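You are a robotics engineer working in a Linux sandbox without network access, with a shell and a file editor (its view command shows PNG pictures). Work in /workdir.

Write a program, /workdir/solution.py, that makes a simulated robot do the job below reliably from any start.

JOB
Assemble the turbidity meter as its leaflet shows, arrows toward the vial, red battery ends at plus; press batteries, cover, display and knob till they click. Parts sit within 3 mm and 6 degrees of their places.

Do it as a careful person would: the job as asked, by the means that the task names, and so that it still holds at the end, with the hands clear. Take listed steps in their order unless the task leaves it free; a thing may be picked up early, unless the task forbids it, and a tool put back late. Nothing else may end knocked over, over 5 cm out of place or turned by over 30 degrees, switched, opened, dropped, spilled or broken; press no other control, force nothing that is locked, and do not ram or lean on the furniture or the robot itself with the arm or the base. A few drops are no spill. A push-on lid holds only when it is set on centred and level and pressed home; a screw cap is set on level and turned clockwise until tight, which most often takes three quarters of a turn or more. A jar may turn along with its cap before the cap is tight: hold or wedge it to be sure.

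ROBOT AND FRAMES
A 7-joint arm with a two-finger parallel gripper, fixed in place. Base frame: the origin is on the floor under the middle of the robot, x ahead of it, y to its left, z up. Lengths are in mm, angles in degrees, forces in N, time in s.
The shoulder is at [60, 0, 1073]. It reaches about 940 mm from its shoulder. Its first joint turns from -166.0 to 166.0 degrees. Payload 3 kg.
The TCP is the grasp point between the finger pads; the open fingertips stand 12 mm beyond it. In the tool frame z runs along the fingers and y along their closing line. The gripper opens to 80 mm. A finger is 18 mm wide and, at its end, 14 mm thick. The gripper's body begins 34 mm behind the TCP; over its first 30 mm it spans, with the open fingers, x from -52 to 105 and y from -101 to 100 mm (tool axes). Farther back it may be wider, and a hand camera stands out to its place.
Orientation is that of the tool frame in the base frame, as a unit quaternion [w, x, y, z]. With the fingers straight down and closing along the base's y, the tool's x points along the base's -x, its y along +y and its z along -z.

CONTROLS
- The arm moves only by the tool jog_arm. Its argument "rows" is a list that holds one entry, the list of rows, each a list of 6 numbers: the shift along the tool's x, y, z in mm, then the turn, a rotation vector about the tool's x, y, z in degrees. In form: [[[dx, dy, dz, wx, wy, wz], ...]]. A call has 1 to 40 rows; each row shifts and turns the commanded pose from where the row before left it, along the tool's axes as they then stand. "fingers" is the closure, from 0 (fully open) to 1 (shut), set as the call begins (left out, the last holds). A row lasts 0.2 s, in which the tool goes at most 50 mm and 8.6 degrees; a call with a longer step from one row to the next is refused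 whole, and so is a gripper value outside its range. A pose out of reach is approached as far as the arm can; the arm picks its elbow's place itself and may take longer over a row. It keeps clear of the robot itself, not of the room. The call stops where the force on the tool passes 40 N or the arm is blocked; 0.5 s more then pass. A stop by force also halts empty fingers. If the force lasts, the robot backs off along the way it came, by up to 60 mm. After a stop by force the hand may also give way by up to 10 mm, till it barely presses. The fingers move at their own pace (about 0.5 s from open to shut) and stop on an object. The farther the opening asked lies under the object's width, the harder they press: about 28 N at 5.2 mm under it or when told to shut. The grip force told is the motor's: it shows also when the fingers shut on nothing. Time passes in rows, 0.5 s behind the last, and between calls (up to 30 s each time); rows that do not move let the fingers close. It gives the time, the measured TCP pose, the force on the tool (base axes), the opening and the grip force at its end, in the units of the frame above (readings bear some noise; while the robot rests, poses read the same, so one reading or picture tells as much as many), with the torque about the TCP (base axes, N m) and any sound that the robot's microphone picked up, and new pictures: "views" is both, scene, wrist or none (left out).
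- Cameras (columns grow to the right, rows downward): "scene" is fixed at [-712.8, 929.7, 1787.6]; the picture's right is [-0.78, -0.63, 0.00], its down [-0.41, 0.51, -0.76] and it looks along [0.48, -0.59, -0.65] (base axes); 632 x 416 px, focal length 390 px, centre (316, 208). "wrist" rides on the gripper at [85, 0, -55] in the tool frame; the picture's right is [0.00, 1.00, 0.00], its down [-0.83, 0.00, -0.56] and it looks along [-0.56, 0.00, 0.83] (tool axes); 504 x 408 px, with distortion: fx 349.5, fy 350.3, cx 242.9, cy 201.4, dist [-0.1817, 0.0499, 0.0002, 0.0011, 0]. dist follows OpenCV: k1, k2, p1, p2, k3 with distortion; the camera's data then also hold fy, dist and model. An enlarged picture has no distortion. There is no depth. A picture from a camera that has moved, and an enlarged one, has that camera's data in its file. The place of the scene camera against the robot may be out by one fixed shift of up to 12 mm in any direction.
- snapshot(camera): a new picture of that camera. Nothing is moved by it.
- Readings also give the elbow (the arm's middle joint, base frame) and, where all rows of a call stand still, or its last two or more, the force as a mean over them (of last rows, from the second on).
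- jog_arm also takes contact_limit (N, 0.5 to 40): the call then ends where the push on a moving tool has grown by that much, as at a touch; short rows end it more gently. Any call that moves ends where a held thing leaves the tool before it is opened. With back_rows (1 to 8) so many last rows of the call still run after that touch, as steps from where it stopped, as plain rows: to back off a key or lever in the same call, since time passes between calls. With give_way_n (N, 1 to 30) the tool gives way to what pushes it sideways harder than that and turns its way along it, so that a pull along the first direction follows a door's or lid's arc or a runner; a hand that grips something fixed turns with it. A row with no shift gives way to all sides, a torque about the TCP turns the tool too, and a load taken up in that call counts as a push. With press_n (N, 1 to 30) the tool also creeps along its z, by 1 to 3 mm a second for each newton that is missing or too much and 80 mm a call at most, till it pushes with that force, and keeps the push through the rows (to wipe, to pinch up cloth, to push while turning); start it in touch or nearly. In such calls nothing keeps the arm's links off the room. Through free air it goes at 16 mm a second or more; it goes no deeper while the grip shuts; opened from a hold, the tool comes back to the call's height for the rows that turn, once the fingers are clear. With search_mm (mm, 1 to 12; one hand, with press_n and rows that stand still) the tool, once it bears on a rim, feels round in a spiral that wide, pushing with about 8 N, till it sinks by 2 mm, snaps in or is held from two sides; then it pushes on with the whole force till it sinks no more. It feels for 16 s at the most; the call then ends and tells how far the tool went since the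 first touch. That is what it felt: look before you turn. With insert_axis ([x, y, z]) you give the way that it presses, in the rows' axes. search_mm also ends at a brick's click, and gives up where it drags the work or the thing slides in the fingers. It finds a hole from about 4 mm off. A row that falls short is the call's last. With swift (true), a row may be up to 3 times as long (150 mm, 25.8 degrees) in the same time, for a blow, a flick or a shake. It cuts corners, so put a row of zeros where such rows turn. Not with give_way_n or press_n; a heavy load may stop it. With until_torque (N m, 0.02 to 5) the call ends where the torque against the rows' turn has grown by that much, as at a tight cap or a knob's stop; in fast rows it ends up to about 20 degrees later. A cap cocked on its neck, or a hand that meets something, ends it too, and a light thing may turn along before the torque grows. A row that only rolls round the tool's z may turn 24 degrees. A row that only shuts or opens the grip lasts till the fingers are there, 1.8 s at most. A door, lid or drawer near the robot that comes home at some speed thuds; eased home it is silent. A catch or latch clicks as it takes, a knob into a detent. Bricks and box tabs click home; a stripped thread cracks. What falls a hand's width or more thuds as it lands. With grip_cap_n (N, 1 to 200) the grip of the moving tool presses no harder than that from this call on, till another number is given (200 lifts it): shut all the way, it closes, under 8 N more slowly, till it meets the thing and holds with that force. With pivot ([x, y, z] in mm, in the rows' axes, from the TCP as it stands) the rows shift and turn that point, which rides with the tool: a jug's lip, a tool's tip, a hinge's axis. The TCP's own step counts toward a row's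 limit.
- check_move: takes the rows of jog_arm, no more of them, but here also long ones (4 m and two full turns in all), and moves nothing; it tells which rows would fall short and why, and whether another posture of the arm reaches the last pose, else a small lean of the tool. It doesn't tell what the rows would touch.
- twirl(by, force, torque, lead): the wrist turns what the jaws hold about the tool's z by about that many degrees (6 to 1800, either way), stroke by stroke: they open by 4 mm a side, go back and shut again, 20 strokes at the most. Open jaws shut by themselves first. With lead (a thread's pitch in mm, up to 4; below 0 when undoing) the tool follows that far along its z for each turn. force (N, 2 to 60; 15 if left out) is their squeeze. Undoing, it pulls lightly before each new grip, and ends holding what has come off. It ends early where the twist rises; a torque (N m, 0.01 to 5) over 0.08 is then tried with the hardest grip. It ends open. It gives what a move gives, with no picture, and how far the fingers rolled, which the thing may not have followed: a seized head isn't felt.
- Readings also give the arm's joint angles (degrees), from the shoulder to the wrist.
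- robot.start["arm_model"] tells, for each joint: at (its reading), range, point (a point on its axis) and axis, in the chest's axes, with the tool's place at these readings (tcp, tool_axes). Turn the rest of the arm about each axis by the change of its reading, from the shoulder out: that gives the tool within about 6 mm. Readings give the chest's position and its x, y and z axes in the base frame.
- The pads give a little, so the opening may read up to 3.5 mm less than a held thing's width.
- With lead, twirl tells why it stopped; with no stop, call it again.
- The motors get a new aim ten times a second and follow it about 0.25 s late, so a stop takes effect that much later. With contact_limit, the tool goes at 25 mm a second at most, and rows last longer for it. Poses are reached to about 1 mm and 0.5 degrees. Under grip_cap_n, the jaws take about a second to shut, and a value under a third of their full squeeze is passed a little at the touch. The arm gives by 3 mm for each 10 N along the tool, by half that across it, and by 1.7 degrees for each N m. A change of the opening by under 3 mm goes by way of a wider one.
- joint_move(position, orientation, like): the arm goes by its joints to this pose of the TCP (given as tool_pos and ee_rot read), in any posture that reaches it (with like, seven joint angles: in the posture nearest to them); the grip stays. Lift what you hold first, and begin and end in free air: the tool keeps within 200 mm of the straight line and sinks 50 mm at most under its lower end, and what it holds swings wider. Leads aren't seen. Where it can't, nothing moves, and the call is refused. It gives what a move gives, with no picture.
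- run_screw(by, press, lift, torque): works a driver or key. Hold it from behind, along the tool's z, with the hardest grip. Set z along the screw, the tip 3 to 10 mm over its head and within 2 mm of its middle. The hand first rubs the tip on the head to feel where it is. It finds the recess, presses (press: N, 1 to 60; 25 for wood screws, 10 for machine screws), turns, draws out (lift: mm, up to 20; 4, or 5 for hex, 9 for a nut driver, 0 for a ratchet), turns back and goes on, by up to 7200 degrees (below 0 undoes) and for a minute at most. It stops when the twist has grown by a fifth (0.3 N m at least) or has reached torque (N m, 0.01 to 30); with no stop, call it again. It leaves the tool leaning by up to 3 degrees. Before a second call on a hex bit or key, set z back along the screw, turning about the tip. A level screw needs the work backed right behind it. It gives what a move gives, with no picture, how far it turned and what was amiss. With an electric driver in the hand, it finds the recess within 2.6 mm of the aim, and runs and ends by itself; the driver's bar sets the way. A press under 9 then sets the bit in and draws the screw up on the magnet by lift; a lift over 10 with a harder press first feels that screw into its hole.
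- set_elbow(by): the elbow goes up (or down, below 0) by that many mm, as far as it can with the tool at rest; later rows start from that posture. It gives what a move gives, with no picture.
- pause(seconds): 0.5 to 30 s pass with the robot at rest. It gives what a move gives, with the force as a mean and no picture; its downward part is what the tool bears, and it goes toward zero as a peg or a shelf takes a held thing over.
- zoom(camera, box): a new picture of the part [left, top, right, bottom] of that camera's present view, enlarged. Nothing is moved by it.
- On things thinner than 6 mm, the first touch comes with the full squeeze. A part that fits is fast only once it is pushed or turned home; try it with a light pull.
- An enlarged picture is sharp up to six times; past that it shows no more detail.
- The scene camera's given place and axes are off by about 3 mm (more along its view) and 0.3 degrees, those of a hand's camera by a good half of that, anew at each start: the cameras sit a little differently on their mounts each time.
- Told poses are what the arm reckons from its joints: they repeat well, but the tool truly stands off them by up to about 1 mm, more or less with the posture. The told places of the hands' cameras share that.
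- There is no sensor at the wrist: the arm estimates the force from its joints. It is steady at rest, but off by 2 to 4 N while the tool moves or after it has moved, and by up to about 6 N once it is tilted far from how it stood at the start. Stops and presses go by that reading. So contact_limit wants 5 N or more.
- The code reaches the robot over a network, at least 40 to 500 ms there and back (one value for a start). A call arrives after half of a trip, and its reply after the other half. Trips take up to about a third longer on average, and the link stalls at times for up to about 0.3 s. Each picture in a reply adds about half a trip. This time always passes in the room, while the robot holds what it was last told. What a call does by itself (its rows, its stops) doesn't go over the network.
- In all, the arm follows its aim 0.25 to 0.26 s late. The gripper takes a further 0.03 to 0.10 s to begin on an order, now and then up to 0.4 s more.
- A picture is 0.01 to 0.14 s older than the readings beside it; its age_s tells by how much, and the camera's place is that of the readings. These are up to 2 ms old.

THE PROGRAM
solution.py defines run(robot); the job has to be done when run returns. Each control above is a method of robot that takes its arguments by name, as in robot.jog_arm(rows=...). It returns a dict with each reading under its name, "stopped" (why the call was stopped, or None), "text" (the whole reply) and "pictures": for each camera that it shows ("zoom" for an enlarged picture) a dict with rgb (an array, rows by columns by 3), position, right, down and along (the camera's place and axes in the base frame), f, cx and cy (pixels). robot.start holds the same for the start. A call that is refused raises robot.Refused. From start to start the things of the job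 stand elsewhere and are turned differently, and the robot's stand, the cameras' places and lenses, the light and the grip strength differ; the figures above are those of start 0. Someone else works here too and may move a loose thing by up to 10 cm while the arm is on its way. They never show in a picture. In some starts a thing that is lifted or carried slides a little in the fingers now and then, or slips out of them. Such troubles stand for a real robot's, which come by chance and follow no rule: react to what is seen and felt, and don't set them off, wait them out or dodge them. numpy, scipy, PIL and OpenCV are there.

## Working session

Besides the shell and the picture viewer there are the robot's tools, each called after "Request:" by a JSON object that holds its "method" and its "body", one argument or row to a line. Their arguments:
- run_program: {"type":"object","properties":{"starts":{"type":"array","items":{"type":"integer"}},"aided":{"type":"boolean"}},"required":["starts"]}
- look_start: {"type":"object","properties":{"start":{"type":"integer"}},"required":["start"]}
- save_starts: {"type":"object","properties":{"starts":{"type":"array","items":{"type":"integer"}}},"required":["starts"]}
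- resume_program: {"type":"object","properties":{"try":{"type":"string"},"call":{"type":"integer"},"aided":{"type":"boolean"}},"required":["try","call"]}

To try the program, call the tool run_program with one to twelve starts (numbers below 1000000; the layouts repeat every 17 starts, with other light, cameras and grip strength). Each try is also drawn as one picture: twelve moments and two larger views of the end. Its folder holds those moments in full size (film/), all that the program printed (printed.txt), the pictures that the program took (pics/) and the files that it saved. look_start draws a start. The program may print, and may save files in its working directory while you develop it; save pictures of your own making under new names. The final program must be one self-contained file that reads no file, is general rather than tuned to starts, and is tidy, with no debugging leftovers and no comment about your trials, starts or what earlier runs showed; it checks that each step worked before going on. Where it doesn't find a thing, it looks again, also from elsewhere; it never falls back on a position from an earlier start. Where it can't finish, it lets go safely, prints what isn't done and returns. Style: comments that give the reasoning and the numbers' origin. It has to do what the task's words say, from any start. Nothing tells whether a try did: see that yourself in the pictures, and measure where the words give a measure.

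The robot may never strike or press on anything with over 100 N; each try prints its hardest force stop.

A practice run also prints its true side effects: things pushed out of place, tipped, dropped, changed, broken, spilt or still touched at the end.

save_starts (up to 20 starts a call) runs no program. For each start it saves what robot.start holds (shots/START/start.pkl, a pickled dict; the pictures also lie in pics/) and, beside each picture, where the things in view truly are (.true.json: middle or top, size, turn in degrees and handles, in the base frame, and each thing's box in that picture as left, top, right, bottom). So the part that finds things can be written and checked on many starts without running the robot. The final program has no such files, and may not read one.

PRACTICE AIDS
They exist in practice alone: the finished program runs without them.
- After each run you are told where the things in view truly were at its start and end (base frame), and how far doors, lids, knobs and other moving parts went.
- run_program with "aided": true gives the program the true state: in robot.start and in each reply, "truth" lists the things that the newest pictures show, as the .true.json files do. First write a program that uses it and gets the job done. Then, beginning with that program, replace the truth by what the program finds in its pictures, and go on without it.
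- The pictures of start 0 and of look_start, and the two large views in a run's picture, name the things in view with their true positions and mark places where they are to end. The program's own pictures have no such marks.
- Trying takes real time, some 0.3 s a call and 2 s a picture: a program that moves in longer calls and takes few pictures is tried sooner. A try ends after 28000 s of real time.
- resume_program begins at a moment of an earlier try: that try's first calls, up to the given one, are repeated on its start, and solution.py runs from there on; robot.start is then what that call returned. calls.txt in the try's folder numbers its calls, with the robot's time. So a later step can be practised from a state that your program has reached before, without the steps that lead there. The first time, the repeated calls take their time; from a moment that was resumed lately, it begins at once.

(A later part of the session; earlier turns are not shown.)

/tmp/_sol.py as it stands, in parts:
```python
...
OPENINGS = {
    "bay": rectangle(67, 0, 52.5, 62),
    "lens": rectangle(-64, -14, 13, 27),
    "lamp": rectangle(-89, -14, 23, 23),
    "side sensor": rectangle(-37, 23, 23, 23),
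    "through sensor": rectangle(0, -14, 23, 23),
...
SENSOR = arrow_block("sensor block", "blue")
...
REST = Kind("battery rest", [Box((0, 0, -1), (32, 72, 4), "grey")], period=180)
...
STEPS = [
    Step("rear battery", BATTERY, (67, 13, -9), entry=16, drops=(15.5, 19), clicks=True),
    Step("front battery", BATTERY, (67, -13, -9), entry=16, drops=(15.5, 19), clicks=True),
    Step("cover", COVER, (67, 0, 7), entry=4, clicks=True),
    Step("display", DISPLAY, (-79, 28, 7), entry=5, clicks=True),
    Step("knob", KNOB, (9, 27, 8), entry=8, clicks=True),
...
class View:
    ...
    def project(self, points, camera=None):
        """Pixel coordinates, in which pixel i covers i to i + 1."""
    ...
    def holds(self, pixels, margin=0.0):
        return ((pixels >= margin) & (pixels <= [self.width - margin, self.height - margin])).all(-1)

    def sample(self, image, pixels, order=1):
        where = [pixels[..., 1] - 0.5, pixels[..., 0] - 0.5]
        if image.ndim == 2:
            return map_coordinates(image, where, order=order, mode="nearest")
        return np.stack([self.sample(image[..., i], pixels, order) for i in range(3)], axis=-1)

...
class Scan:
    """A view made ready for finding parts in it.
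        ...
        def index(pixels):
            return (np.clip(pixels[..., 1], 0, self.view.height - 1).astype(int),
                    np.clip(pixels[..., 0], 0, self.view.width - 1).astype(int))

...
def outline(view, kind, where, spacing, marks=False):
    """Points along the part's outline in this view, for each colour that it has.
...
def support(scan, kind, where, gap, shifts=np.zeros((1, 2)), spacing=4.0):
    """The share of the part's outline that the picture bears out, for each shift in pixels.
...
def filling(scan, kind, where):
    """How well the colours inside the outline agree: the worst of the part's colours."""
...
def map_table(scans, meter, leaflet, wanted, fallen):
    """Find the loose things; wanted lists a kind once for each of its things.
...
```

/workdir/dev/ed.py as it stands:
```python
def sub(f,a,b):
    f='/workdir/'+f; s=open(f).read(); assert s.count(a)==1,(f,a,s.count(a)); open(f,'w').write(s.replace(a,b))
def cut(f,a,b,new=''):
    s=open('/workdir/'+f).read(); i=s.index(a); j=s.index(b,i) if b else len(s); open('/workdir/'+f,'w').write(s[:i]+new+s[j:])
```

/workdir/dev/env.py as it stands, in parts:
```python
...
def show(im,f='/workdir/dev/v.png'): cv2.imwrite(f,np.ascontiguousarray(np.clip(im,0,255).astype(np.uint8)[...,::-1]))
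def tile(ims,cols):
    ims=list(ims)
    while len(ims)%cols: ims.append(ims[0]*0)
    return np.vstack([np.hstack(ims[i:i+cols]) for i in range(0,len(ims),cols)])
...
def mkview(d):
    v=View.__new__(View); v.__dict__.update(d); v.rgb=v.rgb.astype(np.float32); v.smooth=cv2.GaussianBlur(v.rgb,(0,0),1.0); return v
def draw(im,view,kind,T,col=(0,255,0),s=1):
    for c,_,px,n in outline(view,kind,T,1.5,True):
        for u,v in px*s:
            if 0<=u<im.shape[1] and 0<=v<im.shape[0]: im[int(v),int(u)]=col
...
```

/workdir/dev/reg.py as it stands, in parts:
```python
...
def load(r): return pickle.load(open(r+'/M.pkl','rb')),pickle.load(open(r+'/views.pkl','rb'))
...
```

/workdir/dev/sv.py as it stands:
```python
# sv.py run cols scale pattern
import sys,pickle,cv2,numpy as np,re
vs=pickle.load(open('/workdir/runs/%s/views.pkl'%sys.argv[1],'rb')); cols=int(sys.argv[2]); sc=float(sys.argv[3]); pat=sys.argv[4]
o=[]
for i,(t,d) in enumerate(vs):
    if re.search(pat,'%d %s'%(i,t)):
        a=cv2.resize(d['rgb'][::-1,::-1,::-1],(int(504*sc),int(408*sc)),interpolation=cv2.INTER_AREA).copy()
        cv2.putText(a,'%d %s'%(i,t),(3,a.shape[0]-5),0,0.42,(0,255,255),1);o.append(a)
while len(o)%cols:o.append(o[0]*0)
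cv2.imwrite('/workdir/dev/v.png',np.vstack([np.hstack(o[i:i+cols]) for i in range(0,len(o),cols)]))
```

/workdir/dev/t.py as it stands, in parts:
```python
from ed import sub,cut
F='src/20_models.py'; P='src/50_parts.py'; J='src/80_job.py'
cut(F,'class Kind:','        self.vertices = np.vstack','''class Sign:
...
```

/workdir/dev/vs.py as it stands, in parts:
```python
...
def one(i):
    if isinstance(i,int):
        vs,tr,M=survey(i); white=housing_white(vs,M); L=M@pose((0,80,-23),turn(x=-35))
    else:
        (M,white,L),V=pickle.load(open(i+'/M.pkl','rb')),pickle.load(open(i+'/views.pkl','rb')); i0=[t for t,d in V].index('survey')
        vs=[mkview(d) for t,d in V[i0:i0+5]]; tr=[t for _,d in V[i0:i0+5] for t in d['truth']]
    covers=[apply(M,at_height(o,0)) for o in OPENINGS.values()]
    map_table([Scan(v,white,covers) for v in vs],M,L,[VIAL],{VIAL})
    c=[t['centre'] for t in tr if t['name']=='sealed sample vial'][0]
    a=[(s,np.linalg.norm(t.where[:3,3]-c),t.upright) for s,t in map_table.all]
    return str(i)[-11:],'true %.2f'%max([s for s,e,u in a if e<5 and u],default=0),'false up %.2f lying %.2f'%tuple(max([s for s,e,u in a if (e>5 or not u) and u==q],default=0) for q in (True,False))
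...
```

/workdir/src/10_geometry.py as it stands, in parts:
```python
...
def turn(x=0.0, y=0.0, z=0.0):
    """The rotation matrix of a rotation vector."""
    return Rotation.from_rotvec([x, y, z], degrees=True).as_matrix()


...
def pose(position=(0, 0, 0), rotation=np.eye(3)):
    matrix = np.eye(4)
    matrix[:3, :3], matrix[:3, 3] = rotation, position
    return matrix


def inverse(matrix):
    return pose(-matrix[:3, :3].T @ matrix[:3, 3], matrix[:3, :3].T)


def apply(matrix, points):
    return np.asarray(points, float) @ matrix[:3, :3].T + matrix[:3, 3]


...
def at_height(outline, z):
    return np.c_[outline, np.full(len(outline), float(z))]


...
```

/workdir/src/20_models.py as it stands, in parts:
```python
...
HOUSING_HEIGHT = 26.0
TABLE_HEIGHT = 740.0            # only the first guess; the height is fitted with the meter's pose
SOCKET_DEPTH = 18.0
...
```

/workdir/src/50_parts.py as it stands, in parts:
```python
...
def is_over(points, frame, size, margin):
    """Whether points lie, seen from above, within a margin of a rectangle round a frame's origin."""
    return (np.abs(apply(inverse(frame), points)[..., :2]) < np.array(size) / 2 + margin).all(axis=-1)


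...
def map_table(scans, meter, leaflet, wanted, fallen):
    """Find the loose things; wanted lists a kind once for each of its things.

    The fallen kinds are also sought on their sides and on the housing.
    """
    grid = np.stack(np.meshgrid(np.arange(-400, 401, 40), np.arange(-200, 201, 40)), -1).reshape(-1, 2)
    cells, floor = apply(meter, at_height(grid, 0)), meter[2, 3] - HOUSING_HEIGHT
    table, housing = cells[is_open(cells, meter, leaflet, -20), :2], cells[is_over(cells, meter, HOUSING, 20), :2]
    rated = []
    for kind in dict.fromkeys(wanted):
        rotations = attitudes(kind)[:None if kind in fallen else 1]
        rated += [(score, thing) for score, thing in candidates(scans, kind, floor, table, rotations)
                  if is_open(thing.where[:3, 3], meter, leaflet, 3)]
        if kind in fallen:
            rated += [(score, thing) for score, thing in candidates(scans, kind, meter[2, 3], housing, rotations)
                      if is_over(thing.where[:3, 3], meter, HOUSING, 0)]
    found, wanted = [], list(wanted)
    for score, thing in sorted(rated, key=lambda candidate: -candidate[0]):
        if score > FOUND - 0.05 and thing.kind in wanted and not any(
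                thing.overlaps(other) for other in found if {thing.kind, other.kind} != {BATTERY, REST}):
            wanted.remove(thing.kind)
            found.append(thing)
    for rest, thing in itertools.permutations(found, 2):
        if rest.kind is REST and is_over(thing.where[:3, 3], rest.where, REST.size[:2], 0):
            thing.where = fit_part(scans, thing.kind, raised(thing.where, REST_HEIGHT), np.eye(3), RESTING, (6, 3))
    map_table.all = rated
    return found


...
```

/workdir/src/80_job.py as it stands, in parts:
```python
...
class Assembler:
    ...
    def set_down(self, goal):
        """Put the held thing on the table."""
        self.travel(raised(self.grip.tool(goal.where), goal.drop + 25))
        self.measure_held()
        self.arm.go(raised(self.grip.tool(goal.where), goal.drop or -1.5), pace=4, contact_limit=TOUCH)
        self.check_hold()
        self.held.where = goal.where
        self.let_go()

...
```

```bash
cd /workdir; grep -v "^   " runs/018_start6/log.txt | grep -v -E "^ (seen|meter)" | cut -c1-170 | head -120; grep -n -i "force" runs/018_start6/log.txt | cut -c1-300 | head
```

```text
calibrated True [768.55 110.81 765.31] [-1.26 -1.7  -0.61] [-0.87 -1.6   0.66] [185.81 162.22 132.05]
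survey 12 [('batt', 246, -86, -23), ('hood', 280, 49, -4), ('sens', -287, -21, -8), ('sens', -28, -145, -8), ('knob', 124, 9, -18), ('lamp', -128, -75, -8), ('vial', 203,
===== rear battery
 plan battery [314, -137, -19] w 14 o 26 cost 0.0+4.0 yaw 3->90 lean 0->8 drop 19  
 hover battery #18 [-0.35  0.48 -0.  ] err [ 0.68  1.06 -0.59] yaw -0 tilt 9
 last #19 0.65 err [ 0.68  1.06 -0.59] yaw -0 tilt 9
 held #20 [0. 0. 0.] [0. 0. 0.] err [ 0.66  0.49 -1.59] yaw -0 tilt 14
 held #21 [0. 0. 0.] [0. 0. 0.] err [-0.19  1.05 -1.22] yaw 0 tilt 5
 seated #23 [-1.66 -0.61  7.65]
 pressed True
 done err [ 0.59 -0.18 -6.69] yaw 0 tilt 12
===== front battery
 plan battery [314, -64, -19] w 14 o 26 cost 0.0+1.1 yaw 162->90 lean 0->0 drop 19  
 hover battery #24 [ 0.22  0.44 -0.  ] err [-1.83  0.77 -0.59] yaw 0 tilt 9
 last #25 0.80 err [-1.83  0.77 -0.59] yaw 0 tilt 9
 held #26 [0. 0. 0.] [0. 0. 0.] err [-1.69  0.2  -1.58] yaw 0 tilt 5
 held #27 [0. 0. 0.] [0. 0. 0.] err [-0.41  0.98 -0.88] yaw 0 tilt 5
 seated #29 [-1.5  -0.44  7.38]
 pressed True
 done err [-0.41 -0.2  -6.69] yaw 2 tilt 9
===== cover
 plan cover [104, -123, -19] w 30 o 42 cost 0.0+0.0 yaw -5->-0 lean 0->0 drop 0  
 hover cover #30 [-0.38  0.68  0.  ] err [-0.6   0.56 -0.68] yaw -180 tilt 0
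 last #31 0.70 err [-0.6   0.56 -0.68] yaw -180 tilt 0
 held #32 [0. 0. 0.] [0. 0. 0.] err [-0.55  0.04 -0.68] yaw -180 tilt 0
 held #33 [0. 0. 0.] [0. 0. 0.] err [-0.17 -0.08 -0.18] yaw -180 tilt 0
 seated #35 [-0.15 -0.26  0.4 ]
 done err [-0.41 -0.19 -0.69] yaw 0 tilt 0
===== display
 plan none display [179, -43, -19]
 ASIDE display
 plan display [179, -43, -19] w 26 o 38 cost 0.0+5.2 yaw -7->-0 lean 0->0 drop 0 [  60. -130.  -19.] up 1.0
 hover display #36 [-0.45  0.87 -0.  ] err [-0.69  0.71 -0.69] yaw -0 tilt 0
 last #37 0.91 err [-0.69  0.71 -0.69] yaw -0 tilt 0
 held #38 [0. 0. 0.] [0. 0. 0.] err [-0.65  0.08 -0.69] yaw -0 tilt 0
 held #39 [0. 0. 0.] [0. 0. 0.] err [-1.22  0.3  -0.69] yaw -0 tilt 0
 done not yet
===== display
 plan display [60, -130, -19] w 44 o 56 cost 0.0+0.0 yaw -90->0 lean 0->0 drop 0  
 hover display #40 [ 0.96  0.47 -0.  ] err [-0.45  0.21 -0.69] yaw -0 tilt 0
 last #41 0.82 err [-0.45  0.21 -0.69] yaw -0 tilt 0
 held #42 [0. 0. 0.] [0. 0. 0.] err [-0.1   0.21 -0.69] yaw -0 tilt 0
 held #43 [0. 0. 0.] [0. 0. 0.] err [-0.39 -0.02 -1.09] yaw -0 tilt 0
 seated #45 [0.11 0.08 0.45]
 done err [-0.49 -0.17 -0.69] yaw 0 tilt 0
===== knob
 plan none knob [124, 9, -18]
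 ASIDE knob
 plan knob [124, 9, -18] w 19 o 25 cost 10.0+4.8 yaw -73->-60 lean 16->16 drop 0 [  40. -110.  -18.] up 1.0
 hover knob #46 [-0.28  1.47  0.  ] err [-1.05  0.97 -0.7 ] yaw 0 tilt 0
 plan knob [123, 8, -18] w 19 o 25 cost 12.0+4.8 yaw -103->-90 lean 16->16 drop 0 [  40. -110.  -18.] up 1.0
 hover knob #47 [0.67 0.05 0.  ] err [-0.37  1.01 -0.7 ] yaw 0 tilt 0
 last #48 1.00 err [-0.37  1.01 -0.7 ] yaw 0 tilt 0
 held #49 [0. 0. 0.] [0. 0. 0.] err [-1.55  1.8  -1.53] yaw 0 tilt 6
 held #50 [-0.87  0.98  1.04] [-0.01  0.25 -0.  ] err [-1.76  0.58 -1.04] yaw 0 tilt 8
 done not yet
===== knob
 plan knob [40, -110, -18] w 19 o 31 cost 0.0+0.0 yaw -0->-0 lean 0->0 drop 0  
 hover knob #51 [ 0.64 -0.25 -0.  ] err [-0.78  0.5  -0.69] yaw 0 tilt 0
 last #52 1.00 err [-0.78  0.5  -0.69] yaw 0 tilt 0
 held #53 [0. 0. 0.] [0. 0. 0.] err [-0.8   0.11 -0.69] yaw 0 tilt 0
 held #54 [0. 0. 0.] [0. 0. 0.] err [-1.28 -0.22 -1.19] yaw 0 tilt 0
 seated #56 [-0.23 -0.3  -0.09]
 done err [-0.44 -0.17 -0.69] yaw 0 tilt 0
===== lens
 plan lens block [-151, -15, -8] w 12 o 24 cost 0.0+0.0 yaw -50->0 lean 0->0 drop 0  
 hover lens block #57 [-0.43  0.47 -0.  ] err [-0.35  0.1  -0.7 ] yaw 0 tilt 0
 last #58 1.00 err [-0.35  0.1  -0.7 ] yaw 0 tilt 0
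 held #59 [0. 0. 0.] [0. 0. 0.] err [ 0.02  0.41 -0.7 ] yaw -0 tilt 0
 held #60 [0. 0. 0.] [0. 0. 0.] err [-0.9 -0.5 -0.8] yaw 0 tilt 0
 seated #62 [-0.27 -0.39  0.27]
 done err [-0.48 -0.2  -0.69] yaw -180 tilt 0
===== lamp
 plan lamp block [-128, -75, -8] w 22 o 34 cost 1.6+2.4 yaw 178->90 lean 0->0 drop 8  
 hover lamp block #63 [-0.44  0.34 -0.  ] err [-0.68 -0.36 -0.68] yaw 0 tilt 0
 last #64 0.90 err [-0.68 -0.36 -0.68] yaw 0 tilt 0
 held #65 [0. 0. 0.] [0. 0. 0.] err [-0.66  0.27 -0.67] yaw 0 tilt 1
 held #66 [0. 0. 0.] [0. 0. 0.] err [-0.6  -0.28 -0.57] yaw -0 tilt 1
 seated #68 [-0.2  -0.2  -0.59]
 done err [-0.5   0.8  -0.69] yaw 0 tilt 0
===== side sensor
 plan sensor block [-28, -145, -8] w 22 o 34 cost 1.6+2.4 yaw 75->0 lean 0->0 drop 8  
 hover sensor block #69 [-0.46  0.31 -0.  ] err [-0.61 -0.28 -0.69] yaw 0 tilt 0
 last #70 0.94 err [-0.61 -0.28 -0.69] yaw 0 tilt 0
 held #71 [0. 0. 0.] [0. 0. 0.] err [-0.83 -0.22 -0.69] yaw 0 tilt 0
 held #72 [0. 0. 0.] [0. 0. 0.] err [-0.38  0.6  -0.59] yaw 0 tilt 0
 seated #74 [-0.05 -0.05  0.02]
 done err [-0.47 -0.18 -0.69] yaw 0 tilt 0
===== through sensor
 plan sensor block [-287, -21, -8] w 22 o 28 cost 1.6+0.0 yaw 15->-0 lean 0->0 drop 0  
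 hover sensor block #75 [-0.17  0.71 -0.  ] err [-0.59  0.39 -0.69] yaw 0 tilt 0
 plan none sensor block [-288, -21, -8]
 ASIDE sensor block
 plan sensor block [-288, -21, -8] w 22 o 34 cost 1.2+2.3 yaw 105->90 lean 12->12 drop 0 [   0. -130.   -8.] up 1.0
 hover sensor block #76 [-0.37  0.1  -0.  ] err [-0.95  0.49 -0.69] yaw 0 tilt 0
 last #77 0.94 err [-0.95  0.49 -0.69] yaw 0 tilt 0
 held #78 [0. 0. 0.] [0. 0. 0.] err [-0.54  0.6  -0.69] yaw 1 tilt 0
 held #79 [0. 0. 0.] [0. 0. 0.] err [-0.9  -0.06 -1.39] yaw 0 tilt 0
 done not yet
===== through sensor
 plan sensor block [0, -130, -8] w 22 o 34 cost 0.0+0.0 yaw 180->180 lean 0->0 drop 0  
 hover sensor block #80 [ 0.18 -0.78 -0.  ] err [-0.27 -0.04 -0.69] yaw -0 tilt 0
 last #81 1.00 err [-0.27 -0.04 -0.69] yaw -0 tilt 0
 held #82 [0. 0. 0.] [0. 0. 0.] err [-0.27  0.07 -0.69] yaw -0 tilt 0
 held #83 [0. 0. 0.] [0. 0. 0.] err [ 0.26 -0.14 -0.69] yaw 0 tilt 0
 seated #85 [-0.32 -0.64 -0.13]
 done err [-1.45 -0.2  -0.69] yaw 0 tilt 0
===== vial
 plan vial [203, 17, 3] w 24 o 36 cost 0.0+0.0 yaw 46->45 lean 0->0 drop 4  
 hover vial #86 [-0.85 -0.14  0.  ] err [-1.25 -0.15 -0.68] yaw 0 tilt 0
 last #87 0.90 err [-1.25 -0.15 -0.68] yaw 0 tilt 0
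 held #88 [0. 0. 0.] [0. 0. 0.] err [-0.95 -0.44 -0.68] yaw 0 tilt 0
 held #89 [0. 0. 0.] [0. 0. 0.] err [-1.34 -0.88 -0.88] yaw 0 tilt 0
 seated #91 [ 1.01 -1.44  2.86]
 pressed True
 done err [-0.47 -0.2  -0.69] yaw 0 tilt 0
===== hood
 plan hood [280, 49, -4] w 35 o 47 cost 0.0+0.0 yaw 133->135 lean 0->0 drop 0  
 hover hood #92 [ 0.51  0.03 -0.  ] err [ 0.37  0.2  -0.69] yaw 0 tilt 0
 plan hood [280, 50, -4] w 35 o 47 cost 0.0+0.0 yaw 46->45 lean 0->0 drop 0  
119:   125 r3 {'fingers': 0.6} 255.3 [639.2, 51.9, 752.7] [1.1, -0.6, 0.4] 31.5 [20, 38, -13, 117, 19, 26, -8] stops so far: 1, the hardest at 40 N stopped in row 2: the force on the tool passed its limit at 40 N (the readings are from after the stop); the commanded pose is now the measured one
```

View /workdir/runs/018_start7/film.png

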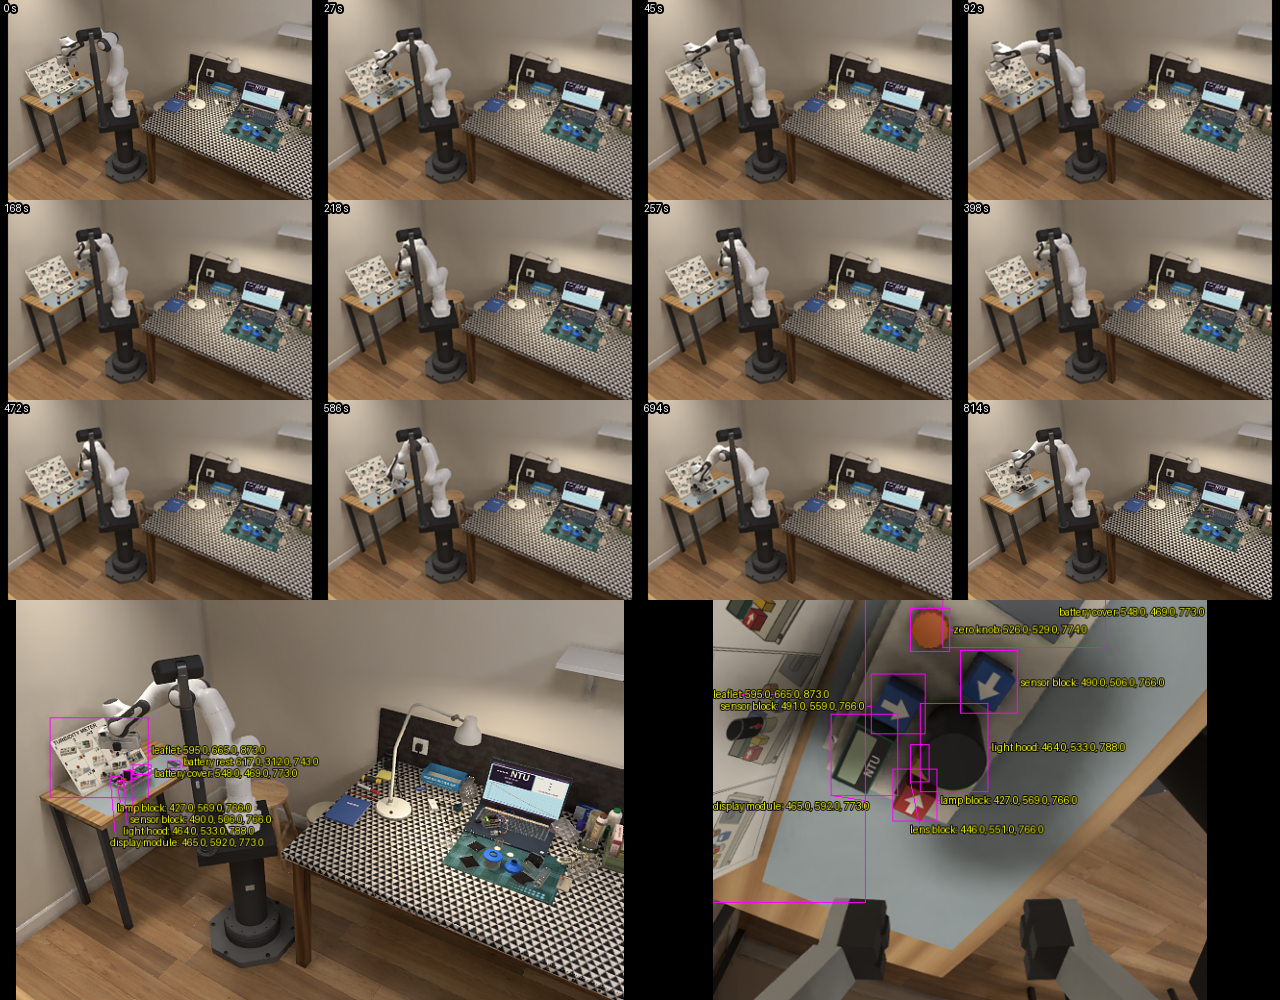

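```bash
cd /workdir; sed -n 108,124p runs/018_start6/log.txt | cut -c1-220; grep -n "^12[3-6]\b" runs/018_start6/calls.txt | cut -c1-300; echo; grep -n -B14 -A8 "SETBACK" runs/018_start7/log.txt | cut -c1-200; grep -E "ASIDE|inspect|MISSED|plan none" runs/018_start{3,7,16}/log.txt | cut -c1-150
```

```text
 hover display #36 [-0.45  0.87 -0.  ] err [-0.69  0.71 -0.69] yaw -0 tilt 0
   117 r5 {'contact_limit': 8.0} 242.7 [725.5, -66.4, 770.0] [-0.4, -0.7, 0.6] 38.4 [9, 47, -17, 96, 20, 38, -11] 
 last #37 0.91 err [-0.69  0.71 -0.69] yaw -0 tilt 0
   119 r4 {'contact_limit': 8.0} 244.8 [726.2, -67.1, 753.8] [-0.8, -1.2, 0.3] 38.4 [9, 49, -16, 95, 20, 37, -11] 
   120 r3 {'fingers': 1.0} 246.3 [726.2, -67.0, 753.9] [-0.8, -1.1, 0.4] 25.5 [9, 49, -16, 95, 20, 37, -11] 
 seen [ 0.08  0.1  -0.68] 0.2
 held #38 [0. 0. 0.] [0. 0. 0.] err [-0.65  0.08 -0.69] yaw -0 tilt 0
   122 r16  251.2 [639.6, 51.3, 778.9] [0.8, 0.2, -0.1] 25.5 [21, 35, -15, 118, 18, 28, -7] 
 seen [-0.1   0.11 -0.59] 0.2
 held #39 [0. 0. 0.] [0. 0. 0.] err [-1.22  0.3  -0.69] yaw -0 tilt 0
   124 r8 {'contact_limit': 8.0} 254.2 [639.9, 51.1, 753.5] [0.7, -0.4, 2.9] 25.5 [20, 38, -13, 117, 19, 26, -8] 
   125 r3 {'fingers': 0.6} 255.3 [639.2, 51.9, 752.7] [1.1, -0.6, 0.4] 31.5 [20, 38, -13, 117, 19, 26, -8] stops so far: 1, the hardest at 40 N stopped in row 2: the force on the tool passed its limit at 40 N (the readin
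   126 r7  257.5 [639.1, 51.9, 803.4] [-0.2, 0.0, -0.4] 31.5 [22, 31, -16, 119, 16, 30, -6] stops so far: 1, the hardest at 40 N
 done not yet
===== display
 plan display [60, -130, -19] w 44 o 56 cost 0.0+0.0 yaw -90->0 lean 0->0 drop 0  
   128 r3 {'fingers': 0.3} 259.3 [639.0, 51.9, 803.2] [0.0, 0.2, -0.5] 55.4 [22, 31, -16, 119, 16, 30, -6] stops so far: 1, the hardest at 40 N
123:123 251.4 s zoom
124:124 254.2 s jog_arm
125:125 255.3 s jog_arm
126:126 257.5 s jog_arm

65- pressed True
66- done err [ 0.32  0.16 -6.42] yaw -0 tilt 14
67-===== front battery
68- plan battery [289, -110, -19] w 14 o 26 cost 0.0+1.1 yaw -42->-90 lean 0->0 drop 19  
69-   112 r3 {'fingers': 0.67} 253.7 [558.0, 478.5, 825.1] [1.1, 1.4, -1.4] 25.8 [58, 44, -17, 92, 17, 45, -11] 
70-   113 r12  256.8 [627.8, 233.9, 816.1] [-0.1, 0.1, -0.5] 25.8 [49, 36, -27, 111, 26, 37, 2] 
71- hover battery #37 [-0.09 -0.96 -0.  ] err [-1.52  0.12 -0.32] yaw 0 tilt 18
72-   115 r5 {'contact_limit': 8.0} 259.9 [627.1, 232.6, 770.5] [-0.3, 1.9, -0.4] 25.8 [47, 42, -25, 110, 30, 33, 0] 
73- last #38 0.85 err [-1.52  0.12 -0.32] yaw 0 tilt 18
74-   117 r4 {'contact_limit': 8.0} 261.8 [627.6, 233.4, 753.2] [-0.2, -1.4, 1.2] 25.8 [46, 44, -23, 108, 31, 32, -1] 
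75-   118 r3 {'fingers': 1.0} 263.4 [627.6, 233.2, 753.4] [0.4, -0.7, 1.1] 13.4 [46, 44, -23, 109, 31, 32, -1] 
76- seen [-0.88  0.07  0.03] 1.2
77- held #39 [0. 0. 0.] [0. 0. 0.] err [-0.52 -0.84 -1.32] yaw -1 tilt 23
78-   120 r21  265.9 [619.3, 252.9, 816.4] [-1.0, 1.0, -1.5] 0.0 [51, 37, -27, 111, 27, 38, 7] stopped in row 7: the held thing left the tool; the commanded pose is now the measured one
79:!! SETBACK in assemble the battery is not in the fingers
80-   121 r4  267.4 [620.5, 251.2, 855.8] [0.4, -0.9, -1.7] 0.0 [52, 32, -29, 112, 23, 41, 9] 
81-   122 r3 {'fingers': 0.0} 269.1 [620.5, 251.2, 855.7] [0.8, -0.9, -1.6] 80.0 [52, 32, -29, 112, 23, 41, 9] 
82-   124 r21  274.3 [237.7, 648.0, 1031.8] [-0.2, 0.7, 1.6] 80.0 [85, 27, -14, 85, 9, 73, 24] 
83-   127 r8  277.1 [337.2, 549.9, 1031.7] [-0.8, 1.2, -0.4] 80.0 [78, 17, -17, 100, 7, 68, 13] 
84-   130 r8  280.1 [436.3, 451.4, 1031.7] [0.9, 0.5, 0.5] 80.0 [69, 12, -21, 107, 5, 66, 1] 
85-   133 r8  283.0 [535.2, 352.6, 1031.7] [-1.7, 0.9, 0.3] 80.0 [63, 14, -28, 106, 6, 66, -12] 
86-   136 r8  285.9 [634.1, 253.4, 1031.3] [-3.4, 1.1, -0.3] 80.0 [53, 22, -33, 97, 10, 69, -27] 
87-   139 r8  313.2 [754.1, 302.8, 1045.7] [-0.2, 1.1, 1.9] 80.0 [40, 42, -27, 64, 20, 73, -30] 
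runs/018_start3/log.txt: plan none knob [-116, 10, -18]
runs/018_start3/log.txt: ASIDE knob
runs/018_start3/log.txt: plan none knob [-116, 10, -18]
runs/018_start3/log.txt: ASIDE sensor block
runs/018_start3/log.txt: plan none knob [-116, 10, -18]
runs/018_start3/log.txt: ASIDE knob
runs/018_start7/log.txt: inspect sensor block #26 [-218, -141, -8] z axis [ 0. -0.  1.] err [ 0.22  0.31 -0.41] yaw -0 tilt 0
runs/018_start7/log.txt: inspect sensor block #30 [-299, -50, -8] z axis [0. 0. 1.] err [ 0.78 -0.   -0.37] yaw 1 tilt 0
runs/018_start7/log.txt: inspect sensor block #57 [-218, -141, -8] z axis [-0. -0.  1.] err [ 0.26  0.18 -0.41] yaw 0 tilt 0
runs/018_start7/log.txt: inspect sensor block #61 [-299, -50, -8] z axis [0. 0. 1.] err [ 0.78  0.01 -0.41] yaw 1 tilt 0
runs/018_start7/log.txt: inspect battery #65 [285, -106, -19] z axis [0. 0. 1.] err [-0.4  -0.01 -0.32] yaw -0 tilt 18
runs/018_start7/log.txt: plan none knob [219, 151, -18]
runs/018_start7/log.txt: ASIDE knob
runs/018_start7/log.txt: plan none knob [219, 151, -18]
runs/018_start7/log.txt: ASIDE hood
runs/018_start7/log.txt: plan none knob [219, 151, -18]
runs/018_start7/log.txt: ASIDE knob
runs/018_start16/log.txt: plan none battery [212, -94, -19]
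runs/018_start16/log.txt: plan none battery [212, -94, -19]
runs/018_start16/log.txt: ASIDE battery
runs/018_start16/log.txt: plan none display [-215, -39, -19]
runs/018_start16/log.txt: ASIDE display
runs/018_start16/log.txt: plan none knob [131, 36, -18]
runs/018_start16/log.txt: ASIDE knob
runs/018_start16/log.txt: plan none sensor block [-256, 138, -8]
runs/018_start16/log.txt: ASIDE sensor block
```

```bash
cd /workdir/dev; python sv.py 018_start7 5 0.6 '^(\d|1\d|2[0-2]) survey'; sed -n 12,42p ../runs/018_start7/log.txt | cut -c1-130 | grep -v inspect | head -24
```

```text
   20 r3 {'fingers': 0.0} 38.8 [444.0, 459.8, 898.3] [1.4, 0.6, -0.1] 80.0 [60, 18, -9, 131, 3, 10, 3] 
   22 r13  42.4 [239.1, 650.4, 1031.6] [-0.1, -0.3, -0.3] 80.0 [77, 27, -4, 84, 5, 73, 26] 
   25 r8  45.2 [337.7, 551.1, 1031.9] [-0.4, 0.8, -1.2] 80.0 [69, 17, -7, 100, 4, 68, 15] 
   28 r8  48.1 [437.0, 452.2, 1032.4] [-0.8, 0.5, -0.9] 80.0 [61, 12, -11, 107, 3, 66, 3] 
   31 r8  51.0 [535.5, 352.8, 1031.9] [-0.7, -0.3, -0.4] 80.0 [54, 13, -19, 106, 3, 66, -10] 
   34 r8  53.9 [634.6, 253.9, 1031.1] [0.3, -0.3, -0.7] 80.0 [44, 20, -22, 97, 6, 68, -24] 
   37 r8  82.8 [754.3, 303.9, 1046.7] [0.3, 1.1, -1.3] 80.0 [36, 41, -20, 64, 16, 73, -28] 
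   40 r8  85.7 [661.8, 394.5, 1046.8] [1.5, 1.2, 0.0] 80.0 [47, 31, -19, 80, 12, 66, -18] 
   43 r10  89.0 [521.6, 536.6, 1047.0] [-1.0, 0.1, -0.9] 80.0 [62, 28, -17, 84, 8, 64, 0] 
   46 r10  92.3 [379.5, 677.3, 1046.1] [-0.2, -1.6, 0.2] 80.0 [73, 37, -12, 69, 6, 69, 17] 
   49 r6  94.8 [334.5, 723.9, 1046.4] [0.5, -0.2, 0.3] 80.0 [75, 45, -10, 56, 5, 75, 22] 
   52 r10  128.1 [265.2, 578.3, 943.8] [-0.7, 0.9, -1.1] 80.0 [82, 19, -12, 113, 4, 45, 23] 
   55 r9  131.2 [364.4, 479.1, 942.8] [0.0, 0.5, -0.1] 80.0 [72, 12, -15, 124, 4, 42, 9] 
   58 r8  134.1 [463.4, 380.1, 943.5] [0.4, 1.5, 0.5] 80.0 [67, 10, -24, 126, 7, 41, -6] 
   61 r8  137.0 [562.2, 280.9, 943.8] [-0.8, -0.6, 1.7] 80.0 [55, 14, -27, 121, 10, 43, -22] 
   64 r18  171.9 [206.2, 576.7, 857.1] [0.5, 0.8, -1.0] 80.0 [99, 27, -22, 118, 0, 35, 86] 
   67 r12  175.6 [218.5, 542.2, 857.6] [1.5, 1.5, 0.7] 80.0 [85, 20, -11, 130, -3, 20, 33] 
   70 r15  179.9 [268.3, 534.7, 858.1] [-0.2, 1.1, -0.8] 80.0 [50, 22, 16, 126, 3, 25, -57] 
   73 r15  184.2 [288.4, 581.4, 857.6] [-0.8, 0.9, 0.9] 80.0 [41, 35, 27, 104, -10, 49, -121] 
   76 r33  193.3 [212.5, 699.1, 858.5] [-1.1, 0.8, -0.5] 80.0 [98, 46, -23, 85, 8, 50, 83] 
   79 r12  197.0 [223.9, 664.9, 858.7] [-1.1, 1.8, 0.3] 80.0 [86, 36, -10, 103, 1, 33, 32] 
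   82 r15  201.3 [274.3, 657.4, 857.7] [-1.6, 0.8, -1.5] 80.0 [58, 38, 14, 99, -1, 37, -49] 
   85 r15  205.6 [294.4, 703.7, 858.4] [-1.4, -2.3, 0.3] 80.0 [53, 56, 25, 67, -14, 66, -118] 
survey 12 [('knob', 219, 151, -18), ('batt', 226, -62, -23), ('disp', -31, -106, -19), ('vial', 150, -28, 3), ('cove', 101, -106, 
```

View /workdir/dev/v.png

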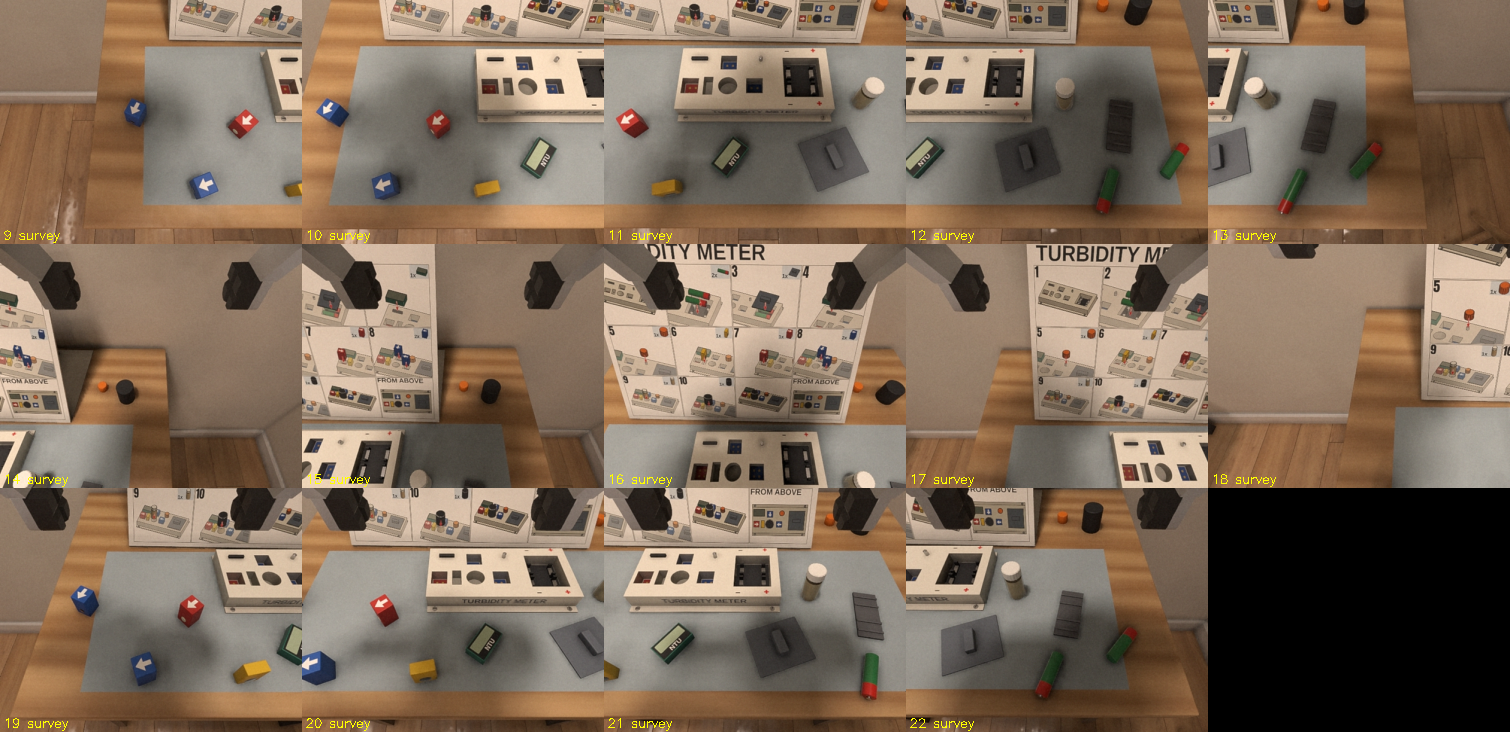

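```bash
cd /workdir/dev; export OMP_NUM_THREADS=1; cat > se.py <<'E'
from env import *
r='/workdir/runs/018_start7'; (M,white,L),V=pickle.load(open(r+'/M.pkl','rb')),pickle.load(open(r+'/views.pkl','rb'))
covers=[apply(M,at_height(o,0)) for o in OPENINGS.values()]
sc=[Scan(mkview(d),white,covers) for t,d in V[9:14]]
map_table(sc,M,L,[SENSOR,SENSOR],())
print([(round(s,2),apply(inverse(M),t.where[:3,3]).round()) for s,t in map_table.all])
ims=[]
for i in (9,10):
  for t in V[i][1]['truth']:
    if t['name']=='sensor block':
        w=pose(t['centre'],turn(z=t['yaw'])); s=sc[i-9]
        print(i,support(s,SENSOR,w,1.2,spacing=2),support(s,SENSOR,w,3,spacing=5),filling(s,SENSOR,w))
        for colour,_,px,n in outline(s.view,SENSOR,w,2): print(np.median(s.view.sample(s.hsv,px-2*n,0),0),np.median(s.view.sample(s.hsv,px+2*n,0),0))
  ims+= [sc[i-9].view.rgb,np.repeat(sc[i-9].colour('blue')[...,None]*255,3,2)]
show(tile(ims,2))
E
python se.py
```

```text
[(0.92, array([-300.,  -50.,   -8.])), (0.36, array([-211., -138.,   -8.]))]
9 [0.83] [0.96] 0.88270265
[223.25   0.55   1.14] [216.5    0.26   1.08]
9 [0.76] [0.89] 0.821382
[225.44   0.53   0.61] [26.92  0.25  0.52]
10 [0.88] [1.] 0.90299505
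[224.08   0.54   0.61] [216.3    0.25   0.74]
10 [0.73] [0.96] 0.8577932
[225.23   0.57   0.8 ] [25.7   0.25  0.9 ]
```

```bash
cd /workdir/dev; export OMP_NUM_THREADS=1; python - <<'E'
from ed import *
f='src/50_parts.py'
sub(f,'''    grid = np.stack(np.meshgrid(np.arange(-400, 401, 40), np.arange(-200, 201, 40)), -1).reshape(-1, 2)
    cells, floor = apply(meter, at_height(grid, 0)), meter[2, 3] - HOUSING_HEIGHT
''','''    cells = at_height(list(itertools.product(range(-480, 481, 40), repeat=2)), 0) + meter[:3, 3]
    cells, floor = cells[is_over(cells, meter, TABLE, 20)], meter[2, 3] - HOUSING_HEIGHT
''')
sub('src/20_models.py','''TABLE_HEIGHT = 740.0 ''','''TABLE = (800.0, 400.0)          # the part of the table round the meter that is searched
TABLE_HEIGHT = 740.0 ''')
sub('src/80_job.py','goal.drop or -1.5','goal.drop or -0.5')
E
python se.py | head -1; python reg.py survey 018 015
```

```text
[(0.95, array([-218., -141.,   -8.])), (0.92, array([-300.,  -50.,   -8.]))]
018_start16 leaf 0.00 [-1. -0.] n=11 [] false [(0.61, 'cover')] 16s
018_start3 leaf 0.00 [-1. -4.] n=12 ['battery 0.70 e1'] false [(0.6, 'battery rest'), (0.54, 'cover')] 18s
018_start6 leaf 0.00 [4. 5.] n=11 ['lens block 0.65 e0', 'cover 0.64 e0', 'display 0.60 e0', 'knob 0.58 e1'] false [(0.6, 'vial'), (0.56, 'battery rest')] 17s
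018_start7 leaf 0.00 [6. 1.] n=10 [] false [(0.52, 'cover'), (0.52, 'cover')] 19s
015_start1 leaf 0.00 [ 4. -2.] n=12 [] false [(0.64, 'battery rest'), (0.59, 'battery rest')] 20s
015_start16 leaf 0.00 [-37.   0.] n=11 [] false [(0.63, 'battery rest'), (0.61, 'cover')] 21s
015_start3 leaf 0.00 [ 1. -4.] n=12 ['battery 0.69 e2'] false [(0.61, 'battery rest'), (0.57, 'battery rest')] 20s
015_start7 leaf 0.00 [6. 2.] n=10 ['display 0.71 e0'] false [(0.6, 'battery rest'), (0.52, 'cover')] 18s
```

```bash
cd /workdir/dev; export OMP_NUM_THREADS=1; cat > se.py <<'E'
from env import *
r='/workdir/runs/'+sys.argv[1]; (M,white,L),V=pickle.load(open(r+'/M.pkl','rb')),pickle.load(open(r+'/views.pkl','rb'))
covers=[apply(M,at_height(o,0)) for o in OPENINGS.values()]; i0=[t for t,d in V].index('survey')
sc=[Scan(mkview(d),white,covers) for t,d in V[i0:i0+5]]
f=map_table(sc,M,L,[s.kind for s in STEPS]+[REST],())
for th in f: print(th.kind.name,apply(inverse(M),th.where[:3,3]).round(),['%.2f/%.2f/%.2f'%(support(s,th.kind,th.where,1.2,spacing=2)[0],support(s,th.kind,th.where,2.0,spacing=2)[0],filling(s,th.kind,th.where)) for s in sc if s.view.holds(s.view.project(th.vertices)).all()])
print([(round(s,2),t.kind.name,apply(inverse(M),t.where[:3,3]).round()) for s,t in map_table.all if t not in f and s>.45])
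ims=[]
for s in sc[1:5]:
    im=cv2.resize(s.view.rgb,None,fx=1.5,fy=1.5)
    for th in f: draw(im,s.view,th.kind,th.where,(255,0,255),1.5)
    ims.append(im[::-1,::-1])
show(tile(ims,2))
E
python se.py 018_start6
```

```text
battery rest [246. -86. -23.] ['0.99/1.00/1.00', '0.99/1.00/1.00']
sensor block [-287.  -21.   -8.] ['0.88/0.97/0.85', '0.90/1.00/0.88']
sensor block [ -28. -145.   -8.] ['0.77/0.86/0.86', '0.95/0.98/0.93']
lamp block [-128.  -75.   -8.] ['0.51/0.74/0.76', '1.00/1.00/0.89', '0.62/0.90/0.78']
battery [ 314. -137.  -19.] ['0.92/0.97/0.86']
battery [314. -64. -19.] ['0.77/0.79/0.77', '0.75/0.81/0.75']
vial [203.  17.   3.] ['0.81/0.83/0.98', '0.67/0.73/0.85']
lens block [-151.  -16.   -8.] ['0.27/0.43/0.48', '0.87/0.87/0.80', '0.42/0.57/0.57']
cover [ 104. -123.  -19.] ['0.57/0.52/0.69', '0.72/0.85/1.00']
display [179. -43. -19.] ['0.49/0.53/0.31', '1.00/1.00/0.96', '0.32/0.44/0.36']
knob [124.   8. -18.] ['0.58/0.88/0.73', '0.57/0.87/0.68', '0.49/0.67/0.64']
[(0.55, 'cover', array([259., -85., -19.])), (0.6, 'vial', array([275.,  43.,   3.])), (0.53, 'battery rest', array([  89., -122.,  -23.])), (0.56, 'battery rest', array([ 246., -102.,  -23.]))]
```

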